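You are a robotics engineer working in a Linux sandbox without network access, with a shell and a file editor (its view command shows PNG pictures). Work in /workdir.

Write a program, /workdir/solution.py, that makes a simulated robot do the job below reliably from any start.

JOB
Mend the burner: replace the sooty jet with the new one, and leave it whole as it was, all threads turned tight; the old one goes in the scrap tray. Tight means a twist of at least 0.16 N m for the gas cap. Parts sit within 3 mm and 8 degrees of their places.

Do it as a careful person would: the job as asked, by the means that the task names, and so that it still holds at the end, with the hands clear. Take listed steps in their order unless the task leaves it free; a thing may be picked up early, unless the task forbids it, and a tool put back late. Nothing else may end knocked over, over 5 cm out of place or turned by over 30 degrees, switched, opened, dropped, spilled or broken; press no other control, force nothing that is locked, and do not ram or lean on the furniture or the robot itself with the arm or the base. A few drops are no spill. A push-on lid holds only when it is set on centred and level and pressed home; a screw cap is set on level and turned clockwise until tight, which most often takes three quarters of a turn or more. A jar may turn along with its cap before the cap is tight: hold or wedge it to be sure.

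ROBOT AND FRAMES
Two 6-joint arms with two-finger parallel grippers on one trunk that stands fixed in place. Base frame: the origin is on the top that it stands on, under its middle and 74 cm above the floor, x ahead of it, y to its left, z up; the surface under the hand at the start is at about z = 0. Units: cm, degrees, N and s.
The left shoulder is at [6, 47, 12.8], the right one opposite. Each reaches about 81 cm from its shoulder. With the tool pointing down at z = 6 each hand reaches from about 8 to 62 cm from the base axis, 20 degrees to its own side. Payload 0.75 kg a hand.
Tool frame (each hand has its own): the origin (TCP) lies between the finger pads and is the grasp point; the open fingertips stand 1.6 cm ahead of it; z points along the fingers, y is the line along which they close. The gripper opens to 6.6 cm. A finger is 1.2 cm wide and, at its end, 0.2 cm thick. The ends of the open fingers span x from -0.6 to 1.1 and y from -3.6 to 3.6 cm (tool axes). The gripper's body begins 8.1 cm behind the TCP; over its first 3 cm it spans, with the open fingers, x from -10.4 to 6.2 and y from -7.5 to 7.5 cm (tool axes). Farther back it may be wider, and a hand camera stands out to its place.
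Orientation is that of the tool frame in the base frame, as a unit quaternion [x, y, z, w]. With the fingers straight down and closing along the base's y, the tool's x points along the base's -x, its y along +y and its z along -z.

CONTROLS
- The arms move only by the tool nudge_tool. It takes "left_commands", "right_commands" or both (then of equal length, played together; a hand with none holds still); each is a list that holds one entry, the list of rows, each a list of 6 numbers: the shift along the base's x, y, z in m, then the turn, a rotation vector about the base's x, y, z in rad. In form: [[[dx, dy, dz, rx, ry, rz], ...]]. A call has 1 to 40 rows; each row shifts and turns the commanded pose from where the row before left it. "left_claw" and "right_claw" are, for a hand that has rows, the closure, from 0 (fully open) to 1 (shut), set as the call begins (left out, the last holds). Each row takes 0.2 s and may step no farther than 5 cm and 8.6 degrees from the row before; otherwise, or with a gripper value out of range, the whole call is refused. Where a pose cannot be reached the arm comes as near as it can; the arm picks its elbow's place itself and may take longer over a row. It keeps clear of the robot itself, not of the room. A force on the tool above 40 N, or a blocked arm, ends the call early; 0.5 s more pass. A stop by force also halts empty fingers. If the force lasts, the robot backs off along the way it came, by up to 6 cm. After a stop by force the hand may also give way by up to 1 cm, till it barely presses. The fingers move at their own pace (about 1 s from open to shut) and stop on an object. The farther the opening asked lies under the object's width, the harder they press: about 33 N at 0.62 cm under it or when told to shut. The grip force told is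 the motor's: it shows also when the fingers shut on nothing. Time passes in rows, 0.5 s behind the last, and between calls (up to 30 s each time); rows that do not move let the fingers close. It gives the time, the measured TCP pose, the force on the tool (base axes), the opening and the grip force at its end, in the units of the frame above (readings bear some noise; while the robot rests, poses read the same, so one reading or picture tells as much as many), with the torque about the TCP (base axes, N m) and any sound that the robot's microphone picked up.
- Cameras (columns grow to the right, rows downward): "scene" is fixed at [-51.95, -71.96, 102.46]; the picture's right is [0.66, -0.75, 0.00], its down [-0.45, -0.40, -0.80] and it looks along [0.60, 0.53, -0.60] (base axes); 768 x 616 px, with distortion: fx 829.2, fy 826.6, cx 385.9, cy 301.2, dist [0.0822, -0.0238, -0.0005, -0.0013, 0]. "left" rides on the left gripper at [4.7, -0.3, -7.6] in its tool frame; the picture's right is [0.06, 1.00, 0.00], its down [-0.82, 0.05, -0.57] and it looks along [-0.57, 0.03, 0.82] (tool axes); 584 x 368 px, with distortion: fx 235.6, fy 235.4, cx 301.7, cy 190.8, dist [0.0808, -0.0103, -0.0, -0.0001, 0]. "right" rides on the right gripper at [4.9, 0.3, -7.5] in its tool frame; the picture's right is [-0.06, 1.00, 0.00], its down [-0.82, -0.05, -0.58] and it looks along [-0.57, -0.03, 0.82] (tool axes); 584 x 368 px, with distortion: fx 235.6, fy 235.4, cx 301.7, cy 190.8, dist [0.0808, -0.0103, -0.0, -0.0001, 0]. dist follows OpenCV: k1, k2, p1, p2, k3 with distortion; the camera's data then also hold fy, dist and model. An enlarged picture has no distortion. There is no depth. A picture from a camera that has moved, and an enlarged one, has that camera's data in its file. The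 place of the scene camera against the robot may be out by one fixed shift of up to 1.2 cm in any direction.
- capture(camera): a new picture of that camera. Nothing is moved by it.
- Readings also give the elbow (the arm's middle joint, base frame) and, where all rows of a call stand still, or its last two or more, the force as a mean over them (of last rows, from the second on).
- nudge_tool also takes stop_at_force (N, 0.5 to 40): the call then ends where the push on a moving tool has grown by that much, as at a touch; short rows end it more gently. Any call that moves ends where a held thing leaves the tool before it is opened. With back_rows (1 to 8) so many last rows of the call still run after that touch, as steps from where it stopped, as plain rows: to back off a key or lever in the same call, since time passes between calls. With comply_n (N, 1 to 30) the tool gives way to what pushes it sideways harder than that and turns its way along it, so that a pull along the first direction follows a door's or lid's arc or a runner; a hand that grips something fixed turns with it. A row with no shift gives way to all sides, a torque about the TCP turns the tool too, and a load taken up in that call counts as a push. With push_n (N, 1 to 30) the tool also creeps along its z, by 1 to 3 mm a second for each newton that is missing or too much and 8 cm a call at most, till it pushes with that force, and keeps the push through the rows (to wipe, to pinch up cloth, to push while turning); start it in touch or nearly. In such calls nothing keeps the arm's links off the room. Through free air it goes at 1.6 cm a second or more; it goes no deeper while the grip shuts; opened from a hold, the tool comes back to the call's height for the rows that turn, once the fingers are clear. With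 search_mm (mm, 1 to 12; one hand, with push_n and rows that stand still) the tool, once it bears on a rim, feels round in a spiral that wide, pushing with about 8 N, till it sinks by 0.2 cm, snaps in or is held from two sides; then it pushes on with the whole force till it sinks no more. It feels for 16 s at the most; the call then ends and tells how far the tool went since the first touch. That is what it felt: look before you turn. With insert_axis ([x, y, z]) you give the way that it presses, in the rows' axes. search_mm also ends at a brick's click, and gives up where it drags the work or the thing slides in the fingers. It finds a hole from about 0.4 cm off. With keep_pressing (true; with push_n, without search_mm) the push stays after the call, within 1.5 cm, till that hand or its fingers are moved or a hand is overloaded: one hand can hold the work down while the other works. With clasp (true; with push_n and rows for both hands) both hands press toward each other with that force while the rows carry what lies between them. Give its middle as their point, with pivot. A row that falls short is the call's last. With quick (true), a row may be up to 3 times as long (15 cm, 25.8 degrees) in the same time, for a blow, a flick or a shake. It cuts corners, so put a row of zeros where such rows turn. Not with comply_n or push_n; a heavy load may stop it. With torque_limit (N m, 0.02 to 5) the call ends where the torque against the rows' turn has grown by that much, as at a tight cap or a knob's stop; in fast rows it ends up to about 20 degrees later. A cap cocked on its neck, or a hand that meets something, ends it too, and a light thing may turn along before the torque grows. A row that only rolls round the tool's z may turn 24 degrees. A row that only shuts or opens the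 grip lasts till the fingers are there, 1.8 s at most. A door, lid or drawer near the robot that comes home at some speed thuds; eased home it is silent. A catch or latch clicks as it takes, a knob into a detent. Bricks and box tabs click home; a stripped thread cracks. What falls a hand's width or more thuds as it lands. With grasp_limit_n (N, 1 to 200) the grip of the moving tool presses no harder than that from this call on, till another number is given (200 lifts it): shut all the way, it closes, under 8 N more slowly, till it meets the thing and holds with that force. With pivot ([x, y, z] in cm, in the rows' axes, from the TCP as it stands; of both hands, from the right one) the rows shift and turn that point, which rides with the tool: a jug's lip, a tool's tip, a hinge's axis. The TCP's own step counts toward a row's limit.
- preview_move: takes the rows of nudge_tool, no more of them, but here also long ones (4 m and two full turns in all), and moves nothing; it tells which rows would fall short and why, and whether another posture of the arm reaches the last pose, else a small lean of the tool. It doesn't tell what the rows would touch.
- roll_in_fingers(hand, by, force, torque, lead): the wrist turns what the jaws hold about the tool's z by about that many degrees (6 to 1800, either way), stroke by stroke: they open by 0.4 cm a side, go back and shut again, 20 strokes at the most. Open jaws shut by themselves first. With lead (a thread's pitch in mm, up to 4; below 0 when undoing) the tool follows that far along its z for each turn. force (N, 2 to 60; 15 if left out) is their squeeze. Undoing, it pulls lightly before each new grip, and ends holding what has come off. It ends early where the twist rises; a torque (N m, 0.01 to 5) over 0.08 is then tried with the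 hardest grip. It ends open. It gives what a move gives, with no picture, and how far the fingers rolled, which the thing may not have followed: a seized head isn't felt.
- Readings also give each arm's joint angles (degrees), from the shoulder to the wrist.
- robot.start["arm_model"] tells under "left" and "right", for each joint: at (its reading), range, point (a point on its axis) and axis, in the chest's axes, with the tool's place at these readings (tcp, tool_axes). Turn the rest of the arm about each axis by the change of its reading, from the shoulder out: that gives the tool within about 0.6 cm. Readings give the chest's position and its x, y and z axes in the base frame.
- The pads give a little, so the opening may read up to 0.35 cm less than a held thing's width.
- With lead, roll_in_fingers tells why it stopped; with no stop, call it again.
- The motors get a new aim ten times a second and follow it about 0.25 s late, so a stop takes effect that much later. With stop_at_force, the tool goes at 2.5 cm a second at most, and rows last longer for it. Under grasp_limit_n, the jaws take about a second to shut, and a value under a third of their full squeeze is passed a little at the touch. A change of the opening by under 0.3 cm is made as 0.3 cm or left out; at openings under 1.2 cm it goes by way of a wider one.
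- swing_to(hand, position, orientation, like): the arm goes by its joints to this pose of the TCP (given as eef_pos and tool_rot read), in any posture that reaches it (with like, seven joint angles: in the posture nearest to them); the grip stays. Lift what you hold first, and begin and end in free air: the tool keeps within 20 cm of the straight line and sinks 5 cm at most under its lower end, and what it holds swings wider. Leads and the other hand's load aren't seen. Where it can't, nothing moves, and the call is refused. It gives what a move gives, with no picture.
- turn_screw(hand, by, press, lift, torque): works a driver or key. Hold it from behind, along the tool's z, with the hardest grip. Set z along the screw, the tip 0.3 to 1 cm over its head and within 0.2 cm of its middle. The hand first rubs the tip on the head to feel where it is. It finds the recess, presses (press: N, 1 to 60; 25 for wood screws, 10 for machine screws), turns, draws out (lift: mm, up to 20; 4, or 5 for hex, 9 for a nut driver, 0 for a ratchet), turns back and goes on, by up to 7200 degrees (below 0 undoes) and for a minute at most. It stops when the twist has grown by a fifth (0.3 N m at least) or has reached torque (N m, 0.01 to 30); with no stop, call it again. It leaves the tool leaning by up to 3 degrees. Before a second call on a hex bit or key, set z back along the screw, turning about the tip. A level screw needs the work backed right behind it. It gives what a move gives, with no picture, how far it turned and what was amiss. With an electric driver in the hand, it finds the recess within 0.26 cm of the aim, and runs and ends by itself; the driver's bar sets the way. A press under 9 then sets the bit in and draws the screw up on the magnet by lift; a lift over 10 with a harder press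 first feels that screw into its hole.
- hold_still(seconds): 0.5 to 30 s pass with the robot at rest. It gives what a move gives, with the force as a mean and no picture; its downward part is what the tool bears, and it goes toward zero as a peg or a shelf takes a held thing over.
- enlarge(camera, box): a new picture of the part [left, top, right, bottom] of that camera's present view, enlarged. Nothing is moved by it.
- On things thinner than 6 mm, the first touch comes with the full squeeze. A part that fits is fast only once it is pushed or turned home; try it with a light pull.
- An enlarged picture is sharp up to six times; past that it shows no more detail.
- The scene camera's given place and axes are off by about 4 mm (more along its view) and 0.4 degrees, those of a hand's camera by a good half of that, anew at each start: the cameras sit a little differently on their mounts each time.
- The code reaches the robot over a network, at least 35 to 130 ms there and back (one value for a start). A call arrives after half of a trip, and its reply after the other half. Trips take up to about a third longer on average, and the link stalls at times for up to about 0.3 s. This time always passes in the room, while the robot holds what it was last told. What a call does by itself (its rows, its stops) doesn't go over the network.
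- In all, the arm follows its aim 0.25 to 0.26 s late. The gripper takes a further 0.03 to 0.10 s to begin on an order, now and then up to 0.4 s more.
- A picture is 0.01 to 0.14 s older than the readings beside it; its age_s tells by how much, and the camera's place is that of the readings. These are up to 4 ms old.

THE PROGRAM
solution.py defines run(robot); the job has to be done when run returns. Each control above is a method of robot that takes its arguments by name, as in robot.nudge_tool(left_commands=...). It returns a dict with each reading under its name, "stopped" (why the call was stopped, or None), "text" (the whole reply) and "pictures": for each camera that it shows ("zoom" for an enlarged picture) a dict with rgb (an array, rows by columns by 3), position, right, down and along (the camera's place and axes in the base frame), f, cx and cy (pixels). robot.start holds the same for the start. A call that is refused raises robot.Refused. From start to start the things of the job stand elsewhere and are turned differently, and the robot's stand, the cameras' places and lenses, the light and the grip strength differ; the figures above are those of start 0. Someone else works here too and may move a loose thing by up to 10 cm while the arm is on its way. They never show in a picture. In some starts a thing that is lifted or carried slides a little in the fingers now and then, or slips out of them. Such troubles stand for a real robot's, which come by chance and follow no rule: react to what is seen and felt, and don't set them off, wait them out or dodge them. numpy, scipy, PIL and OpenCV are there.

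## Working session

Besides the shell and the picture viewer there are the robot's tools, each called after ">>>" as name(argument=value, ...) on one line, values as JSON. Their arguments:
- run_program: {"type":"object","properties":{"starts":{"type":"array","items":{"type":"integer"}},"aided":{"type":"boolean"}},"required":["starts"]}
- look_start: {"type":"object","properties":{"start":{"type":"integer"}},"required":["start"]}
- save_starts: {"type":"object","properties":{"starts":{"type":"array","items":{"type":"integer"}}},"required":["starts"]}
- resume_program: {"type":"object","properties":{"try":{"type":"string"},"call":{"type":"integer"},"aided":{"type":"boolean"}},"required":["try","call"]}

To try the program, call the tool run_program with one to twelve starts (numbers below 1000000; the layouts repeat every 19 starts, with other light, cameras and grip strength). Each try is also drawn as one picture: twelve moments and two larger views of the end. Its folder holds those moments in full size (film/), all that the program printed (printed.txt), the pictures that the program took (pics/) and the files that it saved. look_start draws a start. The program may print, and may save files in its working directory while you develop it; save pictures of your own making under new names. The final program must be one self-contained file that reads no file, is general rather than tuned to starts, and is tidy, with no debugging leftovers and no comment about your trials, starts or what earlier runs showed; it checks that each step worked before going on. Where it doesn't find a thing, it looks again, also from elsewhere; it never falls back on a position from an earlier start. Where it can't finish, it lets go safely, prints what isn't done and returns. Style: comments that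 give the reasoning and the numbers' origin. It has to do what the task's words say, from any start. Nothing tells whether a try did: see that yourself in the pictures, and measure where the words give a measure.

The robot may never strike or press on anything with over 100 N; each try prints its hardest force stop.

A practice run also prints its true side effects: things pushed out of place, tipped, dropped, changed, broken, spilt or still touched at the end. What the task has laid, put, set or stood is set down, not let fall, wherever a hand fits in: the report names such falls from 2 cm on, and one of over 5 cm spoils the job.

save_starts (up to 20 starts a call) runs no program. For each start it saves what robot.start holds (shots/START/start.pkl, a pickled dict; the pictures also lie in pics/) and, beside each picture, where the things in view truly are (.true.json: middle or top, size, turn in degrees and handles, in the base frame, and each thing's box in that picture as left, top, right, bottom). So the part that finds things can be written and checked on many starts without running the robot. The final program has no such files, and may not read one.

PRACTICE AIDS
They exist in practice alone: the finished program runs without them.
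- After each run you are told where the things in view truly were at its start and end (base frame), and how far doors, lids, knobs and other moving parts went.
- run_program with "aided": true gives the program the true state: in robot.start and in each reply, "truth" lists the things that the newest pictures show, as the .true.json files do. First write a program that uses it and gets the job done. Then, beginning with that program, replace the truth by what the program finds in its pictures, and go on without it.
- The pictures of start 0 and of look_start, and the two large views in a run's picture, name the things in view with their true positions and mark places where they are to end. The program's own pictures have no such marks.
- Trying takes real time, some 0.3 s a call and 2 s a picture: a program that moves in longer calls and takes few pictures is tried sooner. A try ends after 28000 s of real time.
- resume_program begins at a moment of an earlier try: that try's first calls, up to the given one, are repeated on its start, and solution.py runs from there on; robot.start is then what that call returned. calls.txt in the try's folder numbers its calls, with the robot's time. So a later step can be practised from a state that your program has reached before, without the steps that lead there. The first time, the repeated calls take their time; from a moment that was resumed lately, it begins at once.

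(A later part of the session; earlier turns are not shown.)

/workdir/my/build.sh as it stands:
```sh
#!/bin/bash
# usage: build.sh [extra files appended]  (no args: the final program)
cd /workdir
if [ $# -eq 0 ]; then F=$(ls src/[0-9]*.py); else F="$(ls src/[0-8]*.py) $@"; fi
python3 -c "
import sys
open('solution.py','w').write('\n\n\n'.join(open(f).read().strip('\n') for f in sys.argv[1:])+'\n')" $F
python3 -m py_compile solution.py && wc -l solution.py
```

>>> run_program(starts=[512,513,504,518])

```text
start 512: the program ran to its end; ended at 579 s after 289 calls; force stops 0; side effects: none; picture: runs/041_start512/film.png
truly, at the start (base frame, cm): new jet middle [11.6, -27.2, 0.6], turned -87.0 degrees; gas cap middle [22.0, 2.0, 15.8], turned -90.0 degrees; scrap tray top [22.0, 38.0, 0.4], turned -90.0 degrees; scrap tray middle [22.0, 38.0, 1.4], turned -90.0 degrees; leaflet middle [50.0, -0.2, 13.3], turned -76.0 degrees; ball valve lever middle [63.2, -52.0, 4.8], turned to 0.0 degrees (shut 90.0, open 0.0)
truly, at the end (base frame, cm): gas cap middle [22.0, 2.0, 15.8], turned 17.0 degrees; sooty jet middle [22.4, 36.6, 1.0], turned 24.0 degrees; scrap tray top [22.0, 38.0, 0.4], turned -90.0 degrees; scrap tray middle [22.0, 38.0, 1.4], turned -90.0 degrees; ball valve lever middle [63.2, -52.0, 4.8], turned to 0.0 degrees (shut 90.0, open 0.0)
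truly, parts that move: ball valve lever turns from 90 (shut) to 0 (open) degrees: 0 at the start, 0 to 0 on the way, 0 at the end
again False [22.77 36.65  0.92]

start 513: the program crashed; ended at 918 s after 487 calls; force stops 0; side effects: none; picture: runs/041_start513/film.png
truly, at the start (base frame, cm): new jet middle [24.2, -4.5, 1.0], turned 98.0 degrees; gas cap middle [27.0, 2.0, 15.8], turned -90.0 degrees; scrap tray top [27.0, 38.0, 0.4], turned -90.0 degrees; leaflet middle [52.1, 1.7, 13.3], turned -92.0 degrees; scrap tray middle [27.0, 38.0, 1.4], turned -90.0 degrees
truly, at the end (base frame, cm): new jet middle [24.2, -4.5, 1.0], turned 98.0 degrees; gas filter middle [27.1, -36.1, 4.8], turned 107.0 degrees; gas cap middle [9.9, 18.1, 3.1], turned -179.0 degrees; sooty jet middle [27.5, 43.0, 2.4], turned -106.0 degrees; scrap tray top [27.0, 38.0, 0.4], turned -90.0 degrees; scrap tray middle [27.0, 38.0, 1.4], turned -90.0 degrees; notebook middle [68.0, 54.5, 0.7], turned -99.0 degrees; leaflet middle [52.1, 1.7, 13.3], turned -92.0 degrees
truly, parts that move: ball valve lever turns from 90 (shut) to 0 (open) degrees: 0 at the start, 0 to 0 on the way, 0 at the end
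Traceback (most recent call last):
  File "solution.py", line 1897, in run
    job.survey(); job.take_cap_off(); job.take_filter_out(); job.bring(job.old_jet,job.scrap)
                                                             ~~~~~~~~~^^^^^^^^^^^^^^^^^^^^^^^
  File "solution.py", line 1869, in g
    try: r=f(self,*a,**k)
           ~^^^^^^^^^^^^^
  File "solution.py", line 1599, in bring
    held = self.pick(part, goal, misses)
  File "solution.py", line 1796, in g
    return f(self,*a,**k)
  File "solution.py", line 1502, in pick
    self.find_again(part, part.place)
    ~~~~~~~~~~~~~~~^^^^^^^^^^^^^^^^^^
  File "solution.py", line 1796, in g
    return f(self,*a,**k)
  File "solution.py", line 1491, in find_again
    self.seek(part)
    ~~~~~~~~~^^^^^^
  File "solution.py", line 1796, in g
    return f(self,*a,**k)
  File "solution.py", line 1154, in seek
    raise Failed(f"the {thing.name} is not to be found")
<run_path>.Failed: the sooty jet is not to be found

start 504: the program ran to its end; ended at 600 s after 305 calls; force stops 0; side effects: none; picture: runs/041_start504/film.png
truly, at the start (base frame, cm): new jet middle [38.5, 4.4, 0.6], turned -57.0 degrees; gas cap middle [27.0, 2.0, 15.8], turned -90.0 degrees; scrap tray top [27.0, 38.0, 0.4], turned -90.0 degrees; scrap tray middle [27.0, 38.0, 1.4], turned -90.0 degrees
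truly, at the end (base frame, cm): gas cap middle [27.0, 2.0, 15.8], turned 79.0 degrees; sooty jet middle [26.9, 38.0, 1.0], turned 0.0 degrees; scrap tray top [27.0, 38.0, 0.4], turned -90.0 degrees; scrap tray middle [27.0, 38.0, 1.4], turned -90.0 degrees
again True [28.01 40.14  0.94]
[26.95 38.18  1.02]

start 518: the program ran to its end; ended at 547 s after 297 calls; force stops 0; side effects: none; picture: runs/041_start518/film.png
truly, at the start (base frame, cm): new jet middle [20.7, -24.9, 0.6], turned 25.0 degrees; gas cap middle [22.0, -13.0, 15.8], turned -90.0 degrees; scrap tray top [22.0, 23.0, 0.4], turned -90.0 degrees; scrap tray middle [22.0, 23.0, 1.4], turned -90.0 degrees; leaflet middle [60.4, -12.5, 13.3], turned -94.0 degrees
truly, at the end (base frame, cm): gas cap middle [22.0, -13.0, 15.8], turned 81.0 degrees; sooty jet middle [22.5, 23.3, 1.0], turned -170.0 degrees; scrap tray top [22.0, 23.0, 0.4], turned -90.0 degrees; scrap tray middle [22.0, 23.0, 1.4], turned -90.0 degrees; notebook middle [63.0, 39.5, 0.7], turned -99.0 degrees
truly, parts that move: ball valve lever turns from 90 (shut) to 0 (open) degrees: 0 at the start, 0 to 0 on the way, 0 at the end
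again False [21.95 23.47  0.95]
```

```bash
cd /workdir; my/build.sh; grep -n "find_again sooty jet" -m1 -B3 -A400 runs/041_start513/log.txt | grep -v "glide miss\|travel miss\|nudge" | cut -c1-170 | head -120
```

```text
1769 solution.py
197- 273.1 #126     hold_ l 0 {'seconds': 0.5} F [-3. -2.  5.] Tz -0.05 op 0.0 
199: 273.9 #127 > find_again sooty jet
200- 273.9 #127 > seek sooty jet
201- 273.9 #128 > park left
208- 282.8 #133   fit31 OLD_JET sup 0.24 at [ 67.29 -51.58   0.66] moved [ 1.69 -1.58  0.04] rot [   5.8    3.1 -159.6] z [-0.93 -0.35  0.07] 1.0s
215- 291.6 #139   fit32 OLD_JET sup 0.00 at [ 26.33 -36.9    0.62] moved [-0.87  1.9   0.  ] rot [ -0.   0. 100.] z [-0.17  0.97  0.15] 0.6s
218- 294.3 #141   fit33 OLD_JET sup 0.00 at [ 27.42 -29.65   0.62] moved [-1.78  0.75  0.  ] rot [  0.   0. -80.] z [ 0.17 -0.97  0.15] 0.4s
223- 303.2 #145   fit34 OLD_JET sup 0.00 at [27.63  0.63  3.04] moved [-1.57 -0.57  1.92] rot [-63.  -62.6 -73. ] z [ 0. -0.  1.] 0.8s
226- 305.8 #147   fit35 OLD_JET sup 0.30 at [27.46 -3.91  2.49] moved [1.46 0.89 1.87] rot [-58.8 -64.5 -68.7] z [ 0.01 -0.01  1.  ] 1.0s
229- 309.0 #149   fit36 OLD_JET sup 0.81 at [ 26.71 -21.89   2.42] moved [-1.29  0.51  1.8 ] rot [-64.2 -64.4 -72.6] z [-0.    0.03  1.  ] 0.8s
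234- 314.0 #153   fit37 OLD_JET sup 0.92 at [ 26.54 -23.87   0.54] moved [ 0.54 -0.67 -0.08] rot [-10.3   4.3  89.8] z [-0.    1.   -0.01] 0.7s
239- 320.9 #157 > park right
247- 330.6 #163   fit38 OLD_JET sup 0.39 at [27.65 42.03  2.27] moved [-0.35 -0.37  1.65] rot [-58.7 -66.6 -68.6] z [-0.02  0.01  1.  ] 1.0s
250- 333.4 #165   fit39 OLD_JET sup 0.53 at [29.76 31.55  0.44] moved [-1.44 -0.85 -0.18] rot [ 0.   3.  -4.6] z [ 0.99 -0.08  0.1 ] 1.1s
253- 336.2 #167   fit40 OLD_JET sup 0.00 at [22.52 33.22  0.47] moved [-1.08  0.82 -0.15] rot [  0.6  -0.5 -78.3] z [ 0.2  -0.97  0.15] 0.9s
258- 342.6 #171   fit41 OLD_JET sup 0.35 at [29.69  7.22  0.26] moved [ 1.29 -0.78 -0.36] rot [   0.8   14.  -175.6] z [-0.99 -0.09  0.13] 0.9s
263- 352.1 #175   fit42 OLD_JET sup 0.34 at [3.53 5.36 2.51] moved [-0.47  1.76  1.89] rot [-63.  -63.7 -72.3] z [-0.    0.01  1.  ] 1.0s
268- 359.6 #179   fit43 OLD_JET sup 0.67 at [27.42 43.01  0.93] moved [-0.98 -0.19  0.31] rot [  0.9  -8.6 -83.3] z [ 0.09 -0.97  0.24] 0.9s
271- 362.2 #181   fit44 OLD_JET sup 0.44 at [31.74 32.17  2.63] moved [ 0.14 -0.23  2.01] rot [-67.6 -58.2 -79.4] z [ 0.01 -0.02  1.  ] 1.0s
272- 362.2 #182 > park left
277- 368.7 #185 > park right
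284- 378.8 #190   fit45 OLD_JET sup 0.22 at [16.61 50.96  2.51] moved [ 0.21 -0.24  1.89] rot [-53.4 -68.5 -62. ] z [-0.  0.  1.] 1.0s
287- 382.2 #192   fit46 OLD_JET sup 0.20 at [16.24 44.87  0.51] moved [-0.56  1.67 -0.11] rot [  0.6   0.8 -97.2] z [-0.12 -0.98  0.13] 1.1s
288- 382.2 #192 > park left
295- 394.1 #197   fit47 OLD_JET sup 0.00 at [ 25.44 -38.45   0.62] moved [-0.16  0.35  0.  ] rot [ -0.   0. 140.] z [-0.76  0.64  0.15] 0.6s
300- 403.5 #201   fit48 OLD_JET sup 0.00 at [27.67  0.68  3.03] moved [-1.53 -0.52  1.91] rot [-62.2 -62.7 -73.6] z [-0.01 -0.01  1.  ] 0.8s
303- 406.2 #203   fit49 OLD_JET sup 0.22 at [24.7  -4.39  0.6 ] moved [-0.9   0.41 -0.02] rot [ -0.1   0.4 -77.8] z [ 0.21 -0.97  0.14] 0.9s
306- 408.9 #205   fit50 OLD_JET sup 0.15 at [28.84 -5.66  2.5 ] moved [-1.56 -0.86  1.88] rot [-62.9 -62.8 -73.7] z [-0. -0.  1.] 1.1s
311- 416.0 #209   fit51 OLD_JET sup 0.28 at [25.14 -4.29  0.65] moved [-0.46  0.11  0.03] rot [ -1.1   3.5 -69.8] z [ 0.35 -0.93  0.11] 1.1s
316- 423.3 #213 > park right
323- 434.6 #218   fit52 OLD_JET sup 0.46 at [30.99 33.38  0.46] moved [-0.21  0.98 -0.16] rot [ -3.2  -0.7 -89.1] z [ 0.02 -0.98  0.19] 1.0s
326- 437.8 #220   fit53 OLD_JET sup 0.42 at [27.87 41.86  2.46] moved [ 0.27 -0.54  1.84] rot [-53.6 -67.2 -61.3] z [ 0.02 -0.    1.  ] 1.0s
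329- 441.3 #222   fit54 OLD_JET sup 0.40 at [23.5  32.13  2.55] moved [-0.5  -0.27  1.93] rot [ 81.5  65.8 -74.7] z [-0.   -0.07 -1.  ] 1.0s
334- 449.5 #226   fit55 OLD_JET sup 0.30 at [29.93  0.86  1.24] moved [-0.47 -1.94  0.12] rot [   0.2    0.2 -177.1] z [-0.99 -0.05  0.15] 1.2s
341- 460.1 #232   fit56 OLD_JET sup 0.37 at [29.08 41.52  0.46] moved [ 1.08 -1.28 -0.16] rot [  -7.4    0.9 -172.2] z [-0.96 -0.13  0.23] 0.9s
344- 462.9 #234   fit57 OLD_JET sup 0.36 at [31.86 35.03  0.41] moved [-0.54 -2.17 -0.21] rot [-7.1 -5.5 92.6] z [-0.07  0.99  0.13] 1.0s
347- 465.5 #236   fit58 OLD_JET sup 0.33 at [31.97 33.95  0.6 ] moved [-0.43 -0.05 -0.02] rot [ 0.1 -1.3 85.6] z [0.07 0.98 0.17] 1.0s
352- 471.7 #241   fit59 OLD_JET sup 0.48 at [27.29 39.71  0.82] moved [-0.31 -1.89  0.2 ] rot [ 2.6 -8.3 81.1] z [0.13 0.95 0.27] 1.0s
355- 474.5 #243   fit60 OLD_JET sup 0.33 at [31.9  33.9   0.48] moved [-0.5  -1.3  -0.14] rot [-0.3 -1.  86.2] z [0.06 0.99 0.16] 1.0s
358- 477.1 #245   fit61 OLD_JET sup 0.27 at [32.07 38.08  0.68] moved [-0.33  0.48  0.06] rot [-0.5 -0.8 86. ] z [0.07 0.99 0.15] 1.1s
359- 477.1 #245 > park left
370- 497.8 #254   fit62 OLD_JET sup 0.79 at [27.74  0.61  3.02] moved [-1.46 -0.59  1.9 ] rot [-63.2 -62.7 -72.8] z [0.01 0.   1.  ] 1.0s
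373- 500.6 #256   fit63 OLD_JET sup 0.35 at [25.59 -5.16  2.5 ] moved [-0.01 -0.36  1.88] rot [ 86.2  68.7 -69.9] z [ 0.04  0.02 -1.  ] 1.1s
378- 505.9 #260   fit64 OLD_JET sup 0.93 at [ 27.03 -23.92   0.58] moved [-0.17 -0.32 -0.04] rot [-5.   9.8 89.6] z [ 0.01  1.   -0.01] 0.8s
379- 505.9 #260 > pick sooty jet
380- 505.9 #260   grasp right slant 80 spread 0.65 lean 11 side -0 [ 55.  13. 116.  -6.  58. -33.] STAGE
384- 517.2 #263   fit65 RACK sup 0.70 at [ 26.84 -31.2    4.34] moved [0.07 0.01 0.06] rot [ 0. -0. -0.] z [-0. -0.  1.] 0.2s
385- 517.2 #264   fit66 OLD_JET sup 0.99 at [ 27.01 -24.08   0.58] moved [-0.02 -0.16 -0.  ] rot [ 6.  -0.  -0.4] z [0.01 1.   0.09] 0.2s
386- 517.2 #264   grasp right slant 80 spread 1.40 lean 5 side -0 [ 52.  10. 120.  -2.  52. -37.] STAGE
390- 524.4 #267   fit67 RACK sup 0.86 at [ 26.84 -31.23   4.35] moved [ 0.06 -0.02  0.07] rot [0. 0. 0.] z [ 0. -0.  1.] 0.1s
391- 524.4 #268   fit68 OLD_JET sup 0.98 at [ 26.61 -24.2    0.57] moved [-0.4  -0.12 -0.01] rot [ 6.6 -3.4  0.4] z [-0.    0.98  0.2 ] 0.2s
392- 524.4 #268   grasp right slant 60 spread 1.40 lean 18 side -0 [ 57.  16. 112.  -9.  65. -29.] STAGE
396- 531.4 #271   fit69 RACK sup 0.94 at [ 26.85 -31.17   4.32] moved [0.08 0.04 0.05] rot [ 0.1 -0.  -0. ] z [-0. -0.  1.] 0.1s
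397- 531.4 #272   fit70 OLD_JET sup 0.89 at [ 26.58 -24.01   0.59] moved [-0.03  0.19  0.03] rot [-6.5  7.2  1.5] z [-0.01  1.    0.09] 0.2s
404- 546.6 #278   home_in 0.12 [-0.06  0.77  1.68] [-0.08  0.13 -0.04] [0.13 0.64 1.81] [ 0.14 -0.16  0.09] [0.   0.7  1.71] [ 0.06 -0.04 -0.02] rot [-0.1  0.1  0.1]
409- 551.7 #281 > find_again sooty jet
410- 551.7 #281 > seek sooty jet
416- 558.8 #287   fit71 OLD_JET sup 0.41 at [25.38 -5.8   2.5 ] moved [-0.22 -1.    1.88] rot [ 66.1  81.6 -58.8] z [-0.02 -0.01 -1.  ] 1.1s
421- 566.8 #291   fit72 OLD_JET sup 0.16 at [ -5.12 -40.88   2.49] moved [0.48 1.52 1.87] rot [-62.7 -64.2 -72.8] z [-0.01  0.01  1.  ] 1.0s
424- 569.6 #293   fit73 OLD_JET sup 0.17 at [ -5.09 -53.58   0.75] moved [ 1.71 -1.18  0.13] rot [ 0.6 -2.5 21.4] z [0.91 0.36 0.19] 1.0s
427- 571.7 #295   fit74 OLD_JET sup 0.25 at [ -8.81 -62.4    0.87] moved [-0.01 -2.4   0.25] rot [ 1.5  8.1 -6.1] z [ 0.99 -0.11  0.01] 1.1s
442- 589.6 #309   fit75 OLD_JET sup 0.51 at [ 26.68 -38.74   0.63] moved [-0.12  0.06  0.01] rot [  0.1   0.3 118.7] z [-0.47  0.87  0.15] 0.6s
443- 589.6 #309 > park right
450- 599.4 #314   fit76 OLD_JET sup 0.50 at [27.4  43.16  1.08] moved [-1.    0.36  0.46] rot [  3.4  -1.  -85.1] z [ 0.08 -0.99  0.12] 0.9s
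453- 602.0 #316   fit77 OLD_JET sup 0.00 at [22.14 42.47  0.36] moved [-1.46 -1.13 -0.26] rot [-1.2  5.1 57.6] z [0.54 0.84 0.07] 0.9s
456- 605.1 #318   fit78 OLD_JET sup 0.49 at [31.55 32.39  2.52] moved [ 0.35 -0.01  1.9 ] rot [ 53.1  87.  -45.4] z [ 0.01 -0.   -1.  ] 1.1s
461- 614.7 #322   fit79 OLD_JET sup 0.48 at [27.55  1.03  0.97] moved [-2.05 -1.77 -0.15] rot [ 0.4 -1.6 91.9] z [-0.03  0.98  0.17] 1.1s
468- 624.8 #328   fit80 OLD_JET sup 0.68 at [27.39 43.01  0.98] moved [-1.41 -0.59  0.36] rot [ -0.   -6.1 -83. ] z [ 0.11 -0.97  0.22] 1.0s
469- 624.8 #328 > pick sooty jet
470- 624.8 #328   grasp left slant -70 spread 1.40 lean 7 side 0 [ -21.   -7.  141.    7.   52. -128.] 
474- 630.6 #331   fit81 OLD_JET sup 0.42 at [27.85 43.04  0.89] moved [ 0.46  0.03 -0.09] rot [  3.1   4.2 -17.3] z [-0.17 -0.97  0.17] 0.4s
475- 630.6 #331 > find_again sooty jet
476- 630.6 #331 > seek sooty jet
482- 644.3 #337   fit82 OLD_JET sup 0.00 at [24.44 32.01  0.3 ] moved [ 1.64 -0.79 -0.32] rot [ -2.5   0.  175.6] z [-0.99  0.08  0.12] 1.0s
485- 647.3 #339   fit83 OLD_JET sup 0.38 at [29.04 41.46  0.41] moved [ 1.04 -0.94 -0.21] rot [  -6.5    5.  -173.5] z [-0.97 -0.12  0.22] 1.0s
488- 650.3 #341   fit84 OLD_JET sup 0.30 at [31.98 33.93  0.57] moved [-0.42 -0.47 -0.05] rot [-0.8 -0.6 86.1] z [0.07 0.99 0.15] 1.0s
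489- 650.3 #341 > park left
498- 664.8 #348   fit85 OLD_JET sup 0.63 at [ 27.4  -38.3    0.55] moved [ 0.2   0.5  -0.07] rot [  6.8  -5.3 -84.4] z [ 0.08 -0.99  0.14] 0.9s
501- 667.7 #350   fit86 OLD_JET sup 0.00 at [ 27.44 -29.14   0.62] moved [-1.76  0.86  0.  ] rot [  0.   0. -80.] z [ 0.17 -0.97  0.15] 0.6s
506- 676.9 #354   fit87 OLD_JET sup 0.72 at [27.92  0.64  3.02] moved [-1.28 -0.56  1.9 ] rot [-63.1 -62.8 -73. ] z [0. 0. 1.] 0.9s
509- 679.6 #356   fit88 OLD_JET sup 0.25 at [25.73 -5.23  2.51] moved [ 0.13 -0.43  1.89] rot [ 76.6  77.7 -65.4] z [-0.02  0.03 -1.  ] 1.0s
512- 683.0 #358   fit89 OLD_JET sup 0.75 at [ 26.69 -21.88   2.37] moved [-1.31  0.52  1.75] rot [-64.7 -64.3 -72.7] z [-0.    0.04  1.  ] 1.1s
519- 692.4 #364 > park right
526- 700.3 #369   fit90 OLD_JET sup 0.46 at [27.66 41.96  2.22] moved [-0.34 -0.44  1.6 ] rot [-57.3 -67.9 -66.8] z [-0.02  0.02  1.  ] 1.1s
529- 703.2 #371   fit91 OLD_JET sup 0.52 at [29.84 31.78  0.52] moved [-0.96 -0.22 -0.1 ] rot [-5.   7.2 -2.2] z [ 1.   -0.03  0.03] 1.0s
532- 706.1 #373   fit92 OLD_JET sup 0.00 at [22.42 33.21  0.48] moved [-1.18  0.81 -0.14] rot [ -1.    1.1 -71.2] z [ 0.32 -0.94  0.14] 1.0s
537- 714.2 #377   fit93 OLD_JET sup 0.36 at [29.22  3.31  3.1 ] moved [-2.38  0.51  1.98] rot [ 55.8  83.  -51. ] z [ 0.02 -0.05 -1.  ] 1.2s
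540- 718.1 #379   fit94 OLD_JET sup 0.31 at [29.71  7.34  0.36] moved [ 1.31 -0.66 -0.26] rot [ -0.4  -0.2 178.6] z [-0.99  0.02  0.14] 1.0s
545- 729.4 #383   fit95 OLD_JET sup 0.22 at [4.96 5.41 0.54] moved [ 0.16  2.61 -0.08] rot [ -2.9   2.1 -18.1] z [ 0.95 -0.3   0.12] 1.1s
550- 736.8 #387   fit96 OLD_JET sup 0.31 at [31.69 34.05  0.61] moved [-0.71 -0.35 -0.01] rot [  4.1 -10.7 -97.7] z [-0.17 -0.96  0.21] 0.9s
551- 736.8 #388 > park left
556- 743.1 #391 > park right
561- 748.5 #394 > park left
568- 757.5 #399   fit97 OLD_JET sup 0.00 at [ 25.43 -38.45   0.62] moved [-0.17  0.35  0.  ] rot [ -0.   0. 140.] z [-0.76  0.64  0.15] 0.6s
573- 766.9 #403   fit98 OLD_JET sup 0.00 at [27.62  0.66  3.03] moved [-1.58 -0.54  1.91] rot [-63.  -62.5 -73. ] z [ 0.01 -0.    1.  ] 0.8s
576- 769.5 #405   fit99 OLD_JET sup 0.27 at [24.75 -4.38  0.58] moved [-0.85  0.42 -0.04] rot [ -0.3   1.  -78.7] z [ 0.2  -0.97  0.14] 1.1s
579- 773.2 #407   fit100 OLD_JET sup 0.00 at [ 28.45 -30.     0.46] moved [-1.15 -1.6  -0.16] rot [ -0.1   0.3 100.3] z [-0.18  0.97  0.14] 0.8s
584- 779.5 #411   fit101 OLD_JET sup 0.25 at [29.07 -5.09  2.52] moved [-0.13 -0.29  1.9 ] rot [ 73.6  76.1 -65.3] z [-0.01 -0.02 -1.  ] 1.0s
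589- 787.3 #415 > park right
596- 796.2 #420   fit102 OLD_JET sup 0.42 at [31.48 32.39  2.55] moved [ 0.28 -0.01  1.93] rot [ 71.5  76.2 -58.4] z [ 0.06 -0.   -1.  ] 1.1s
599- 799.5 #422   fit103 OLD_JET sup 0.48 at [27.9  41.83  2.4 ] moved [ 0.3  -0.57  1.78] rot [-72.9 -56.2 -83.9] z [0.01 0.   1.  ] 0.9s
```

View /workdir/runs/041_start513/film.png

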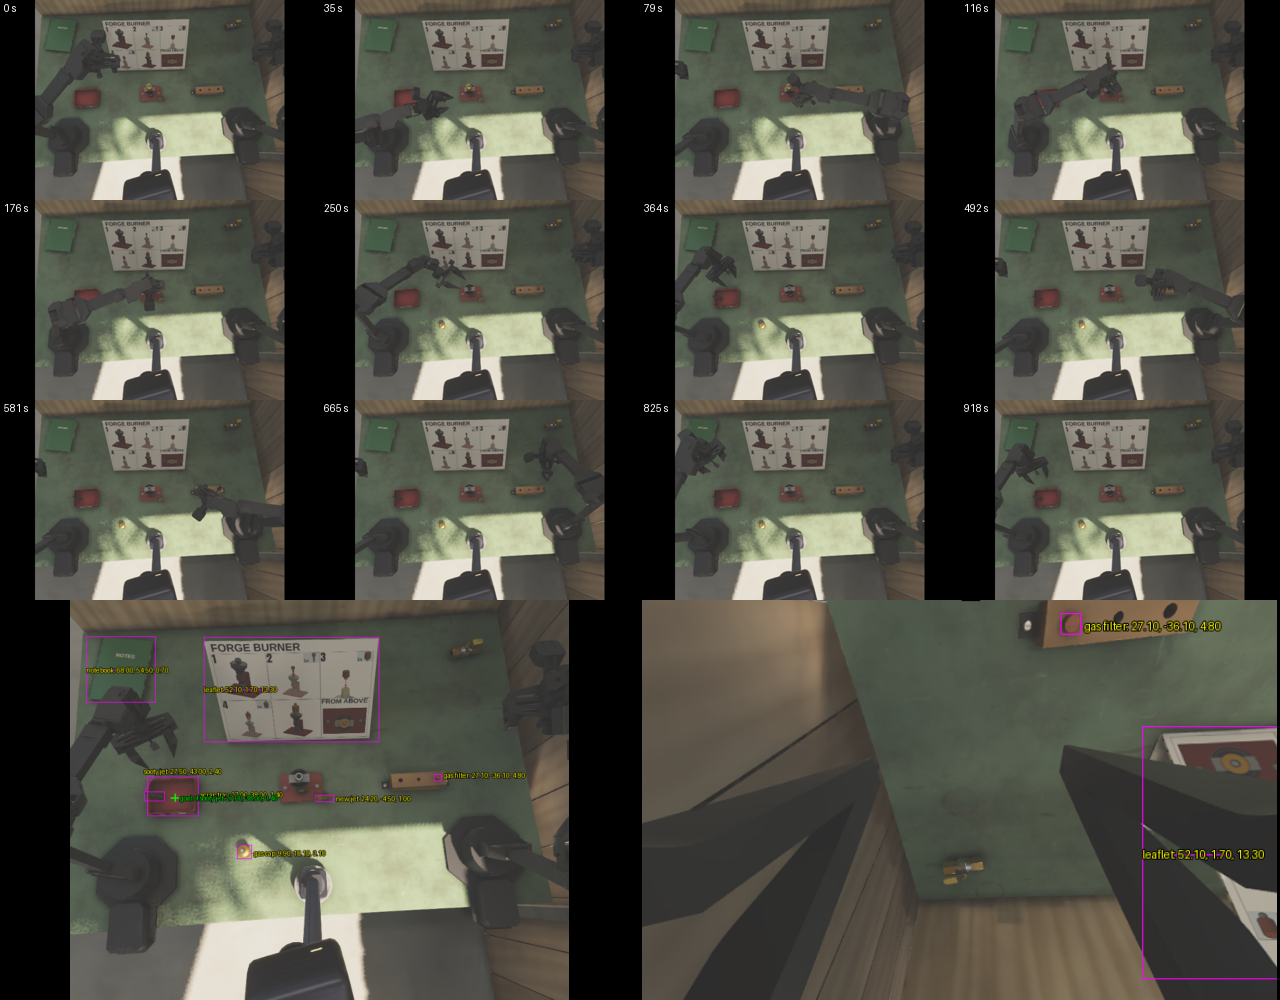

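```bash
cd /workdir; cat src/50_see.py src/25_things.py
```

```text
# ------------------------------------------------------------------------------------------------
# The bench: what is where, and how to find out.
# ------------------------------------------------------------------------------------------------
SEEN = 0.62     # a fit counts if this share of the outline is found; shade and glare may hide a third
PLAIN = 20      # the weight of a fit that has 40 points of outline, all found, or more points and some missing
DOWN = np.diag([-1.0, 1, -1])       # the tool's axes with the fingers straight down


class Thing:
    """Something on the bench; its pose is None till it has been seen."""

    def __init__(self, name, pieces, material, height, radius, blob):
        """Its middle is at that height and it fits in that radius round it. From above it shows as
        a patch of the material, blob cm wide."""
        self.name, self.pieces, self.material = name, pieces, material
        self.pivot, self.radius, self.blob = height * Z, radius, blob
        self.pose = None

    @property
    def middle(self):
        return apply(self.pose, self.pivot)

    def guesses(self, spot, sure):
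        """Poses (with their spreads) in which it may rest at a spot, in groups to be tried one after
        another. sure is how well the camera's pose is known, in cm."""
        return [[(pose((*spot[:2], 0), turn(Z, yaw)), (3, 3, sure), (2 * sure, 2 * sure, 10)) for yaw in yaws]
                for yaws in ([0], range(15, 360, 15))]


def lies(T):
    """Whether a part with this pose (or with each of some) lies rather than stands."""
    return np.abs(T[..., 2, 2]) < 0.7


def endwise(hold):
    """Whether a part with this pose in the tool's frame has the fingers at its two ends."""
    return abs(hold[1, 2]) > 0.7


class Part(Thing):
    """A loose part of the burner."""

    def __init__(self, name, pieces, material, length, width, grip, shoulder, rest, lean=0.0):
        """It is gripped across that width at the height grip, with the fingers clear of the height
        shoulder. Lying, its middle rests that high and its axis rises by lean degrees."""
        super().__init__(name, pieces, material, length / 2, length / 2 + 0.7, (length + width) / 2)
        self.length, self.width, self.grip, self.shoulder = length, width, grip, shoulder
        self.rest, self.lean = rest, lean
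        self.hexagonal = any(isinstance(piece, Hull) for piece in pieces)
        self.place = None       # the Place that it was last seen at

    def span(self, hold):
        """Its size between the fingers."""
        return self.length if endwise(hold) else self.width

    def lying(self, spot, towards):
        """Its pose lying at a spot with its top end towards a heading; its y axis points up."""
        axes = turn(Z, towards) @ turn(Y, 90 - self.lean) @ turn(Z, 90)
        return pose(spot + self.rest * Z - axes @ self.pivot, axes)

    def guesses(self, spot, sure):
        """It may lie with any heading, or stand on either end."""
        lying = [(self.lying(spot, towards), (1, 0.15 + sure, 1), (5, 20, 10)) for towards in range(0, 360, 20)]
        standing = [(pose(spot + z * Z, turn(X, over)), (1, 1, 0.1 + sure), (2, 2, 30))
                    for z, over in ((0, 0), (self.length, 180))]
        return [lying + standing]

    def spins(self, T):
        """The pose T at the spins that look different."""
        return spun([T], (0, 20, 40) if self.hexagonal else (0,))[0]


class Bench:
    """The things and the arms, with the ways of finding where the things are."""
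    # What stands fixed round the work, drawn in by as much as the stand's place may differ: the board
    # behind, the wall on the right with its post, the trunk (foot, head and leaning mast) and the arms' feet.
    FIXED = [box("iron", 74, 90, -90, 90, 0, 90), box("iron", -50, 90, -90, -67, 0, 90),
             box("iron", -20, -2, -90, -62, 0, 90), Cone("iron", 0, 13, 4.7), box("iron", -21, -1, -8, 8, 58, 78),
             Hull("iron", [(x + dx, y, z) for x, z in ((-1, 13), (-16, 58)) for dx in (-3, 3) for y in (-3, 3)]),
             *(Cone("iron", 0, top, r, at=(6, y)) for y in (47, -47) for top, r in ((2.5, 11), (12, 7.5)))]
    # Spots that cover the bench between them, to be looked at when the scene camera gives no hint.
    SURVEY = [np.array([x, y, 0.0]) for x, y in ((22, -34), (24, -14), (38, -18), (6, -14), (44, -44),
                                                 (25, 4), (24, 28), (38, 14), (6, 16), (44, 40))]

    def __init__(self, robot):
        self.robot = robot
        self.arms = [Arm(robot, side) for side in ("left", "right")]
        self.burner = Thing("burner", BURNER, "red", 8.0, 10.0, 9.0)
        self.rack = Thing("rack", RACK, "wood", RACK_TOP, 8.5, 6.0)
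        self.tray = Thing("scrap tray", TRAY, "red", 1.5, 8.5, 10.0)
        self.leaflet = Thing("leaflet", LEAFLET, "paper", 13.0, 25.0, 30.0)
        self.cap = Part("gas cap", CAP, "brass", 6.07, 3.24, 2.7, 1.5, 1.62)
        self.filter = Part("gas filter", FILTER, "copper", FILTER_LENGTH, 1.57, 1.45, SPIGOT, 0.785)
        self.old_jet = Part("sooty jet", OLD_JET, "soot", JET_LENGTH, 1.6, 4.35, JET_HEAD, 0.62, 8.6)
        self.new_jet = Part("new jet", NEW_JET, "brass", JET_LENGTH, 1.6, 4.35, JET_HEAD, 0.62, 8.6)
        self.things = [self.burner, self.rack, self.tray, self.leaflet,
                       self.cap, self.filter, self.old_jet, self.new_jet]
        self.sure = 1.5         # cm by which a hand camera's pose may be off, till the arms' errors are learned
        self.active = None      # the arm at work

    def scene(self, *without):
        return [(thing.pieces, thing.pose) for thing in self.things if thing.pose is not None and thing not in without]

    def obstacles(self, *without):
        """The scene, with stand-ins for the tall things and the rack as long as they are not found."""
        unknown = [piece for thing, piece in ((self.leaflet, box("iron", 38, 70, -45, 35, 0, TENT_TOP)),
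                                              (self.cap, box("iron", 5, 50, -45, 45, 0, 6.5)),
                                              (self.burner, box("iron", 15, 38, -25, 15, 0, 19)),
                                              (self.rack, box("iron", 12, 45, -60, 50, 0, 4.5))) if thing.pose is None]
        return self.scene(*without) + [(self.FIXED + unknown, np.eye(4))]

    def others(self, arm, *without):
        """What may hide a thing from this arm's camera, or lie behind it."""
        return self.scene(*without) + ([(fingers(arm.opening), arm.tool)] if arm else [])

    def park(self, arm):
        """Takes the hand high up ahead of its shoulder, clear of everything."""
        arm.travel(arm.chain.solve(pose((30, arm.chain.shoulder[1], 32), DOWN)), self.obstacles(arm.load))

    def travel(self, arm, q):
        """One arm works at a time, and the other waits outside its reach."""
        if self.active not in (None, arm):
            self.park(self.active)
        self.active = arm
        arm.chain.set_errors(arm.errors)        # an anchor holds for one place only
        arm.travel(q, self.obstacles(arm.load))

    def views(self, arm, point, distance, elevations):
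        """Postures in which the camera has a free view of a point, clear above the fingertips."""
        tools, dip = [], 10 if arm.load else 20     # the fingertips show 22 degrees off the tool's z
        for elevation in elevations:
            for azimuth in range(0, 360, 20):
                for spin in (0, 90, 180, 270):
                    sight = turn(Z, azimuth) @ turn(Y, 90 + elevation)
                    axes = sight @ turn(Z, spin) @ turn(Y, dip)
                    eye = point - distance * sight[:, 2]
                    tools.append(pose(eye - axes @ arm.mount[:3, 3], axes))
        q = arm.chain.solve(np.array(tools))
        q = q[arm.chain.slack(q) > 8]
        hand = np.vstack([arm.balls(), hand_balls(arm.OPEN)])
        q = q[gaps(*arm.chain.balls(q, hand), self.obstacles(arm.load)).min(-1) > 3]
        eyes = (arm.chain.forward(q) @ arm.mount)[:, :3, 3] if len(q) else np.zeros((0, 3))
        hidden = cast(self.scene(arm.load), point, eyes - point)[0]
        return q[(hidden > 1) | (hidden < 1e-6)]

    def face(self, point, distance, arms=None, choices=((65, 80), (35, 50))):
        """Points a camera at a point, with little travel, and gives its arm; None if no arm can. The
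        choices are groups of elevations, the best first. The nearer arm is asked first, with some
        favour for the one at work."""
        def way(arm):
            return abs(point[1] - arm.chain.shoulder[1]) - 20 * (arm is self.active)

        for elevations in choices:
            for arm in arms or sorted(self.arms, key=way):
                q = self.views(arm, np.asarray(point, float), distance, elevations)
                if len(q):
                    self.travel(arm, q[np.argmin(np.linalg.norm(q - arm.q, axis=1) + np.abs(q[:, 3]) / 2)])
                    if not arm.load and arm.opening < arm.OPEN / 2:     # the fingers would be in the view
                        arm.jaws(arm.OPEN)
                    return arm
        return None

    def look(self, arm, picture, thing, guesses, reach, level=False, tries=2, support=SEEN, weight=0):
        """Fits a thing in a picture, and notes its pose if the fit has that support and weight."""
        found = best_fit(picture, thing.pieces, thing.pivot, guesses, self.others(arm, thing), reach, level, tries)
        seen = found.support >= support and found.weight >= weight
        if seen:
            thing.pose = found.pose
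        if seen and level and isinstance(thing, Part):
            # If a part seems to lie below the floor, it is its distance that is misjudged.
            floor = self.floor(apply(thing.pose, [0 * Z, thing.length * Z])).min()
            view, sunk = thing.middle - picture.eye, floor + thing.rest - 0.07 - thing.middle[2]
            thing.pose = shifted(thing.pose, max(sunk, 0) * view / view[2])
        return seen

    def floor(self, points):
        """The height of the bench, or of the flat top of what stands on it, under each of some points."""
        heights = np.zeros(points.shape[:-1])
        for flat, top in ((self.burner, FOOT_TOP), (self.tray, TRAY_FLOOR), (self.rack, RACK_TOP)):
            if flat.pose is not None:
                heights[flat.pieces[0].gap(apply(inv(flat.pose), points * (1, 1, 0) + 0.2 * Z)) < 0] = top
        return heights

    def patches(self, arm, picture, thing):
        """The spots of the floor at which a picture shows a patch like this thing, the best first."""
        cell = 0.4
        x, y = np.meshgrid(np.arange(-12, 66, cell), np.arange(-62, 62, cell), indexing="ij")
        grid = np.dstack([x, y, 0 * x])
        grid[..., 2] = self.floor(grid)
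        points = grid + 0.8 * Z
        like = sample(picture, likeness(picture, thing.material)[0], points)
        # Leave out what known things hide, and the likeness that they have themselves (the red foot
        # looks like copper in a warm light). The tray is not taken as known: it may have been moved.
        known = self.others(arm, thing, self.tray) + [(self.FIXED, np.eye(4))]
        some = (like > 0.05) | (grid[..., 2] > 0)
        depth, material = cast(known, picture.eye, points[some] - picture.eye)
        values = like[some] * (depth > 1)
        for behind in set(material[np.isfinite(depth) & (depth > 1)]):
            there = (material == behind) & (depth > 1)
            values[there] -= np.percentile(values[there], 80)
        like[some] = np.maximum(values, 0)
        # A patch of the right size: much likeness within it and little round it.
        inner, outer = (cv2.GaussianBlur(like, (0, 0), k * thing.blob / cell) for k in (0.25, 0.75))
        score = inner - 1.3 * outer
        peaks = (score >= cv2.dilate(score, np.ones((11, 11)))) & (score > 0.03)
        return grid[peaks][np.argsort(-score[peaks])]

    def spot(self, arm, thing, around, tried):
        """Looks for a thing within 20 cm of a spot (twice as far as someone may move it): from where the
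        arm is, and then closely at each patch that has not been tried twice. It has to be in plain view,
        as a few edges can match by chance."""
        reach = thing.blob / 2
        spots = [spot for spot in self.patches(arm, arm.picture(), thing) if np.linalg.norm(spot - around) < 20]
        for spot in [spot for spot in spots if sum(np.linalg.norm(spot - old) < 1.5 for old in tried) < 2][:3]:
            tried.append(spot)
            groups = thing.guesses(spot, self.sure)
            middle = apply(groups[0][0][0], thing.pivot)
            if isinstance(thing, Part):
                arm = self.face(middle, 14 + 2 * thing.radius) or arm
            zoom = arm.picture(middle, thing.radius + reach)
            if any(self.look(arm, zoom, thing, guesses, reach, True, tries=min(len(guesses), 10) + 1, weight=PLAIN)
                   for guesses in groups):
                return True
        return False

    def scene_picture(self):
        return Picture(self.robot.capture(camera="scene")["pictures"]["scene"])

    def seek(self, thing):
        """Finds a thing on the bench: where it last was, where the scene camera shows something
        like it, or anywhere."""
        last = [] if thing.pose is None else [thing.middle * (1, 1, 0)]
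        thing.pose = None
        for distance in (32, 40, 24):
            tried = []
            for spot in (*last, *self.patches(None, self.scene_picture(), thing)[:3], *self.SURVEY):
                arm = self.face(spot, distance + thing.radius)
                if arm and self.spot(arm, thing, spot, tried):
                    return
        raise Failed(f"the {thing.name} is not to be found")

    def find_leaflet(self, pictures):
        """Tries many poses for the leaflet: its face must look like paper, and what borders it not."""
        def on_face(y, up):
            """Points at some shares of the way up its face; those below 0 lie on the bench before it."""
            y, up = np.meshgrid(y, up)
            x = TENT_FOOT * (np.maximum(up, 0) - 1) + TENT_TOP * np.minimum(up, 0)
            return np.stack([x, y, TENT_TOP * np.maximum(up, 0)], -1).reshape(-1, 3)

        across, rising = np.linspace(-19.8, 19.8, 10), np.linspace(0.05, 0.95, 5)
        inside = on_face(across, rising)
        outside = np.vstack([on_face(across, [-0.04, 1.06]), on_face([-22.5, 22.5], rising)])
        maps = [np.subtract(paper, table + wood) for paper, table, wood in
                (likeness(p, "paper", "table", "wood") for p in pictures)]
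        rng, best = np.random.default_rng(0), np.array([55.0, 0, 0])
        for spread in (1, 0.25, 0.08):
            tries = best + spread * rng.uniform(-1, 1, (2500, 3)) * (18, 40, 35)
            axes, origins = euler("Z", tries[:, 2:]).swapaxes(1, 2), tries[:, None] * (1, 1, 0)
            score = sum(sign * sample(p, image, points @ axes + origins).mean(1)
                        for p, image in zip(pictures, maps) for sign, points in ((1, inside), (-1, outside)))
            best = tries[np.argmax(score)]
        if score.max() > 0.6:       # of up to 2 a picture; without a pose, a stand-in keeps the arms off it
            self.leaflet.pose = pose((*best[:2], 0), turn(Z, best[2]))

    def sight_burner(self, arm):
        """Adds a view of the whole burner to the arm's sightings, and calibrates anew."""
        whole, pivot = BURNER + [piece.raised(CAP_SEATED) for piece in CAP], 9 * Z
        reach = 2.5 / (1 + len(arm.sightings))
        picture = arm.picture(apply(self.burner.pose, pivot), 10.5 + reach)
        found = best_fit(picture, whole, pivot, [(self.burner.pose, 1.5, 3)],
                         self.others(arm, self.burner, self.cap), reach)
        if found.support > SEEN + 0.1:      # everything else is measured by these views
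            arm.sightings.append((arm.q, inv(arm.tool) @ found.pose))
            calibrate(self.arms, self.burner)
            self.cap.pose = shifted(self.burner.pose, CAP_SEATED * Z)

    def learn(self, arm):
        """Looks at the bolted burner with the wrist bent in different ways, to learn the arm's errors."""
        tried = [np.zeros(6)]
        for elevations in ((60, 70), (45, 60), (25, 35), (45, 60), (25, 45), (35, 70), (50, 60)):
            if len(arm.sightings) == 4:
                return
            q = self.views(arm, self.burner.middle, 27, elevations)
            if len(q):
                novelty = np.min([np.linalg.norm((q - p)[:, 3:], axis=1) for p in tried], axis=0)
                tried.append(q[np.argmax(np.minimum(novelty, 110) - 0.4 * np.linalg.norm(q - arm.q, axis=1))])
                self.travel(arm, tried[-1])
                self.sight_burner(arm)
        if len(arm.sightings) < 2:
            raise Failed(f"the {arm.side} camera does not make out the burner")

    def anchor(self, arm, picture, thing):
        """Fits a bolted thing, and shifts the arm's model by what is still amiss in this posture."""
        pivot = Z * (NECK_TOP if thing is self.burner else RACK_TOP)
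        found = best_fit(picture, thing.pieces, pivot, [(thing.pose, 0.12, 0.2)], self.others(arm, thing), 0.4)
        if found.support > SEEN:
            D = thing.pose @ inv(found.pose)
            arm.chain.foot, picture.camera = D @ arm.chain.foot, D @ picture.camera
            if arm.load:
                arm.load.pose = arm.tool @ arm.hold

    def survey(self):
        """Finds everything, and learns each arm's errors, before anything is touched."""
        for arm in self.arms:
            self.park(arm)
        overviews = [self.scene_picture()]
        self.seek(self.burner)
        self.cap.pose = shifted(self.burner.pose, CAP_SEATED * Z)
        for arm in sorted(self.arms, key=lambda arm: arm is not self.active):
            side = np.sign(arm.chain.shoulder[1])
            # The fingertips show best against the bare bench.
            spots = (self.burner.middle + (x, side * y, -8) for x in (0, 10, -8) for y in (18, 10, 40))
            if not any(self.face(spot, 40, [arm]) and arm.find_fingers(self.scene()) for spot in spots):
                raise Failed(f"the {arm.side} camera does not make out its fingers")
            self.learn(arm)
            self.travel(arm, arm.chain.solve(pose((26, 20 * side, 34), DOWN)))
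            overviews.append(arm.picture())
        self.find_leaflet(overviews)
        self.sure = 0.15
        for thing in sorted((self.tray, self.rack, self.new_jet), key=lambda thing: thing is self.tray):
            self.seek(thing)


# ------------------------------------------------------------------------------------------------
# The things, with sizes measured from enlarged pictures. The burner's frame has its origin on the
# bench under the tube, z up, and the red bracket towards +x. Each loose part has its origin in the
# middle of its lower end and z along its axis.
# ------------------------------------------------------------------------------------------------
FOOT_TOP, NECK_TOP = 0.5, 13.88
BURNER = [
    box("red", -3.48, 4.99, -6.0, 6.0, 0.06, FOOT_TOP),
    hexagon("steel", 1.11, 0.5, 0.92, (0.81, 4.63)), hexagon("steel", 1.11, 0.5, 0.92, (0.81, -4.63)),
    Cone("iron", 0.52, 3.74, 1.47, 1.34), Cone("iron", 3.74, 8.25, 1.09), Cone("red", 5.5, 7.22, 1.6),
    box("red", 3.0, 3.57, -1.34, 1.34, 0.5, 7.31), box("red", 1.0, 3.0, -0.6, 0.6, 5.5, 7.2, outline=False),
    Cone("iron", 8.25, 9.2, 1.45), Cone("iron", 9.2, 10.87, 1.45, 2.76), Cone("iron", 10.87, 11.77, 2.76),
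    hole(11.77, 2.3), box("steel", -1.1, 1.1, -2.7, 2.7, 11.77, 12.21),
    Cone("steel", 12.21, 13.72, 1.08), Cone("steel", 13.72, NECK_TOP, 1.08, 0.98), hole(NECK_TOP, 0.615),
]

# The height of the cap's lower rim when it is screwed home and when it rests on the thread's start,
# and how far it sinks with each turn.
CAP_SEATED, CAP_LOOSE, PITCH = 12.74, 13.32, 0.15
CAP = [Cone("brass", 0, 1.61, 1.45), Cone("brass", 1.61, 4.33, 1.62), Cone("brass", 4.33, 4.44, 1.5),
       Cone("brass", 4.44, 4.58, 1.5, 1.31), Cone("steel", 4.58, 5.47, 0.6), Cone("steel", 5.47, 6.07, 0.6, 0.45)]

JET_HEAD, JET_LENGTH = 3.61, 5.02       # where the hexagon begins and ends, from the nose


def jet_shape(material):
    return [Cone(material, 0, 0.28, 0.18, 0.295), Cone(material, 0.28, 1.29, 0.295),
            Cone(material, 1.29, 1.7, 0.295, 0.495), Cone(material, 1.7, JET_HEAD, 0.495),
            hexagon(material, 1.6, JET_HEAD, JET_LENGTH), hole(JET_LENGTH, 0.43)]


NEW_JET, OLD_JET = jet_shape("brass"), jet_shape("soot")

SPIGOT, FILTER_LENGTH = 0.7, 2.23
FILTER = [Cone("steel", 0, 0.08, 0.32, 0.4), Cone("steel", 0.08, SPIGOT, 0.4), Cone("copper", SPIGOT, 2.09, 0.785),
          Cone("copper", 2.09, FILTER_LENGTH, 0.785, 0.68)]

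# The wooden rack that is bolted to the bench; its origin lies under its middle hole.
RACK_TOP = 4.38
RACK = [box("wood", -2, 2, -7.52, 7.52, 0, RACK_TOP), box("iron", -1.16, 1.16, -9.73, 9.73, 0, 0.25),
        hole(RACK_TOP, 0.605, (0, 5.02)), hole(RACK_TOP, 0.49), hole(RACK_TOP, 0.605, (0, -5.02))]

# The tray's corners and edges are rounded; it has a label on the wall towards -x.
TRAY_FLOOR = 0.4
RIM = np.array([(x * a, y * b) for x, y in ((1, 1), (-1, 1), (-1, -1), (1, -1))
                for a, b in ((4.93, 5.85), (4.35, 6.43))[::x * y]])
LABEL = Hull("paper", [(x, y, z) for x in (-4.98, -4.8) for y in (-3.54, 3.54) for z in (0.6, 2.25)],
             [(0, 1), (1, 3), (3, 2), (2, 0)])
TRAY = [prism("red", 0.94 * RIM, 0, TRAY_FLOOR), LABEL] + [
    prism("red", (a, b, 0.94 * b, 0.94 * a), TRAY_FLOOR, 2.8) for a, b in zip(RIM, np.roll(RIM, 1, 0))]

# The leaflet stands like a tent, with its print towards -x.
TENT_FOOT, TENT_TOP = 10.5, 29.0
LEAFLET = [Hull("paper", [(x, y, z) for y in (-21, 21) for x, z in ((-TENT_FOOT, 0), (0, TENT_TOP), (TENT_FOOT, 0))])]


def fingers(opening):
    """The two fingers in the tool's frame. Only the edges of their tips are looked for."""
    def section(z, x0, x1, y0, y1):
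        return [(x1, y0, z), (x0, y0, z), (x0, y1, z), (x1, y1, z)]

    tip, root = section(1.6, -0.07, 0.93, -0.01, 0.15), section(-1, -1.01, 1.43, 0.25, 1.35)
    back = section(-5, -2.46, 2.5, 0.66, 3.3)
    return [Hull("finger", (np.array(corners) + Y * opening / 2) * (1, side, 1), lines) for side in (1, -1)
            for corners, lines in ((tip + root, [(0, 1), (1, 5), (0, 3), (3, 7)]), (root + back, ()))]
```

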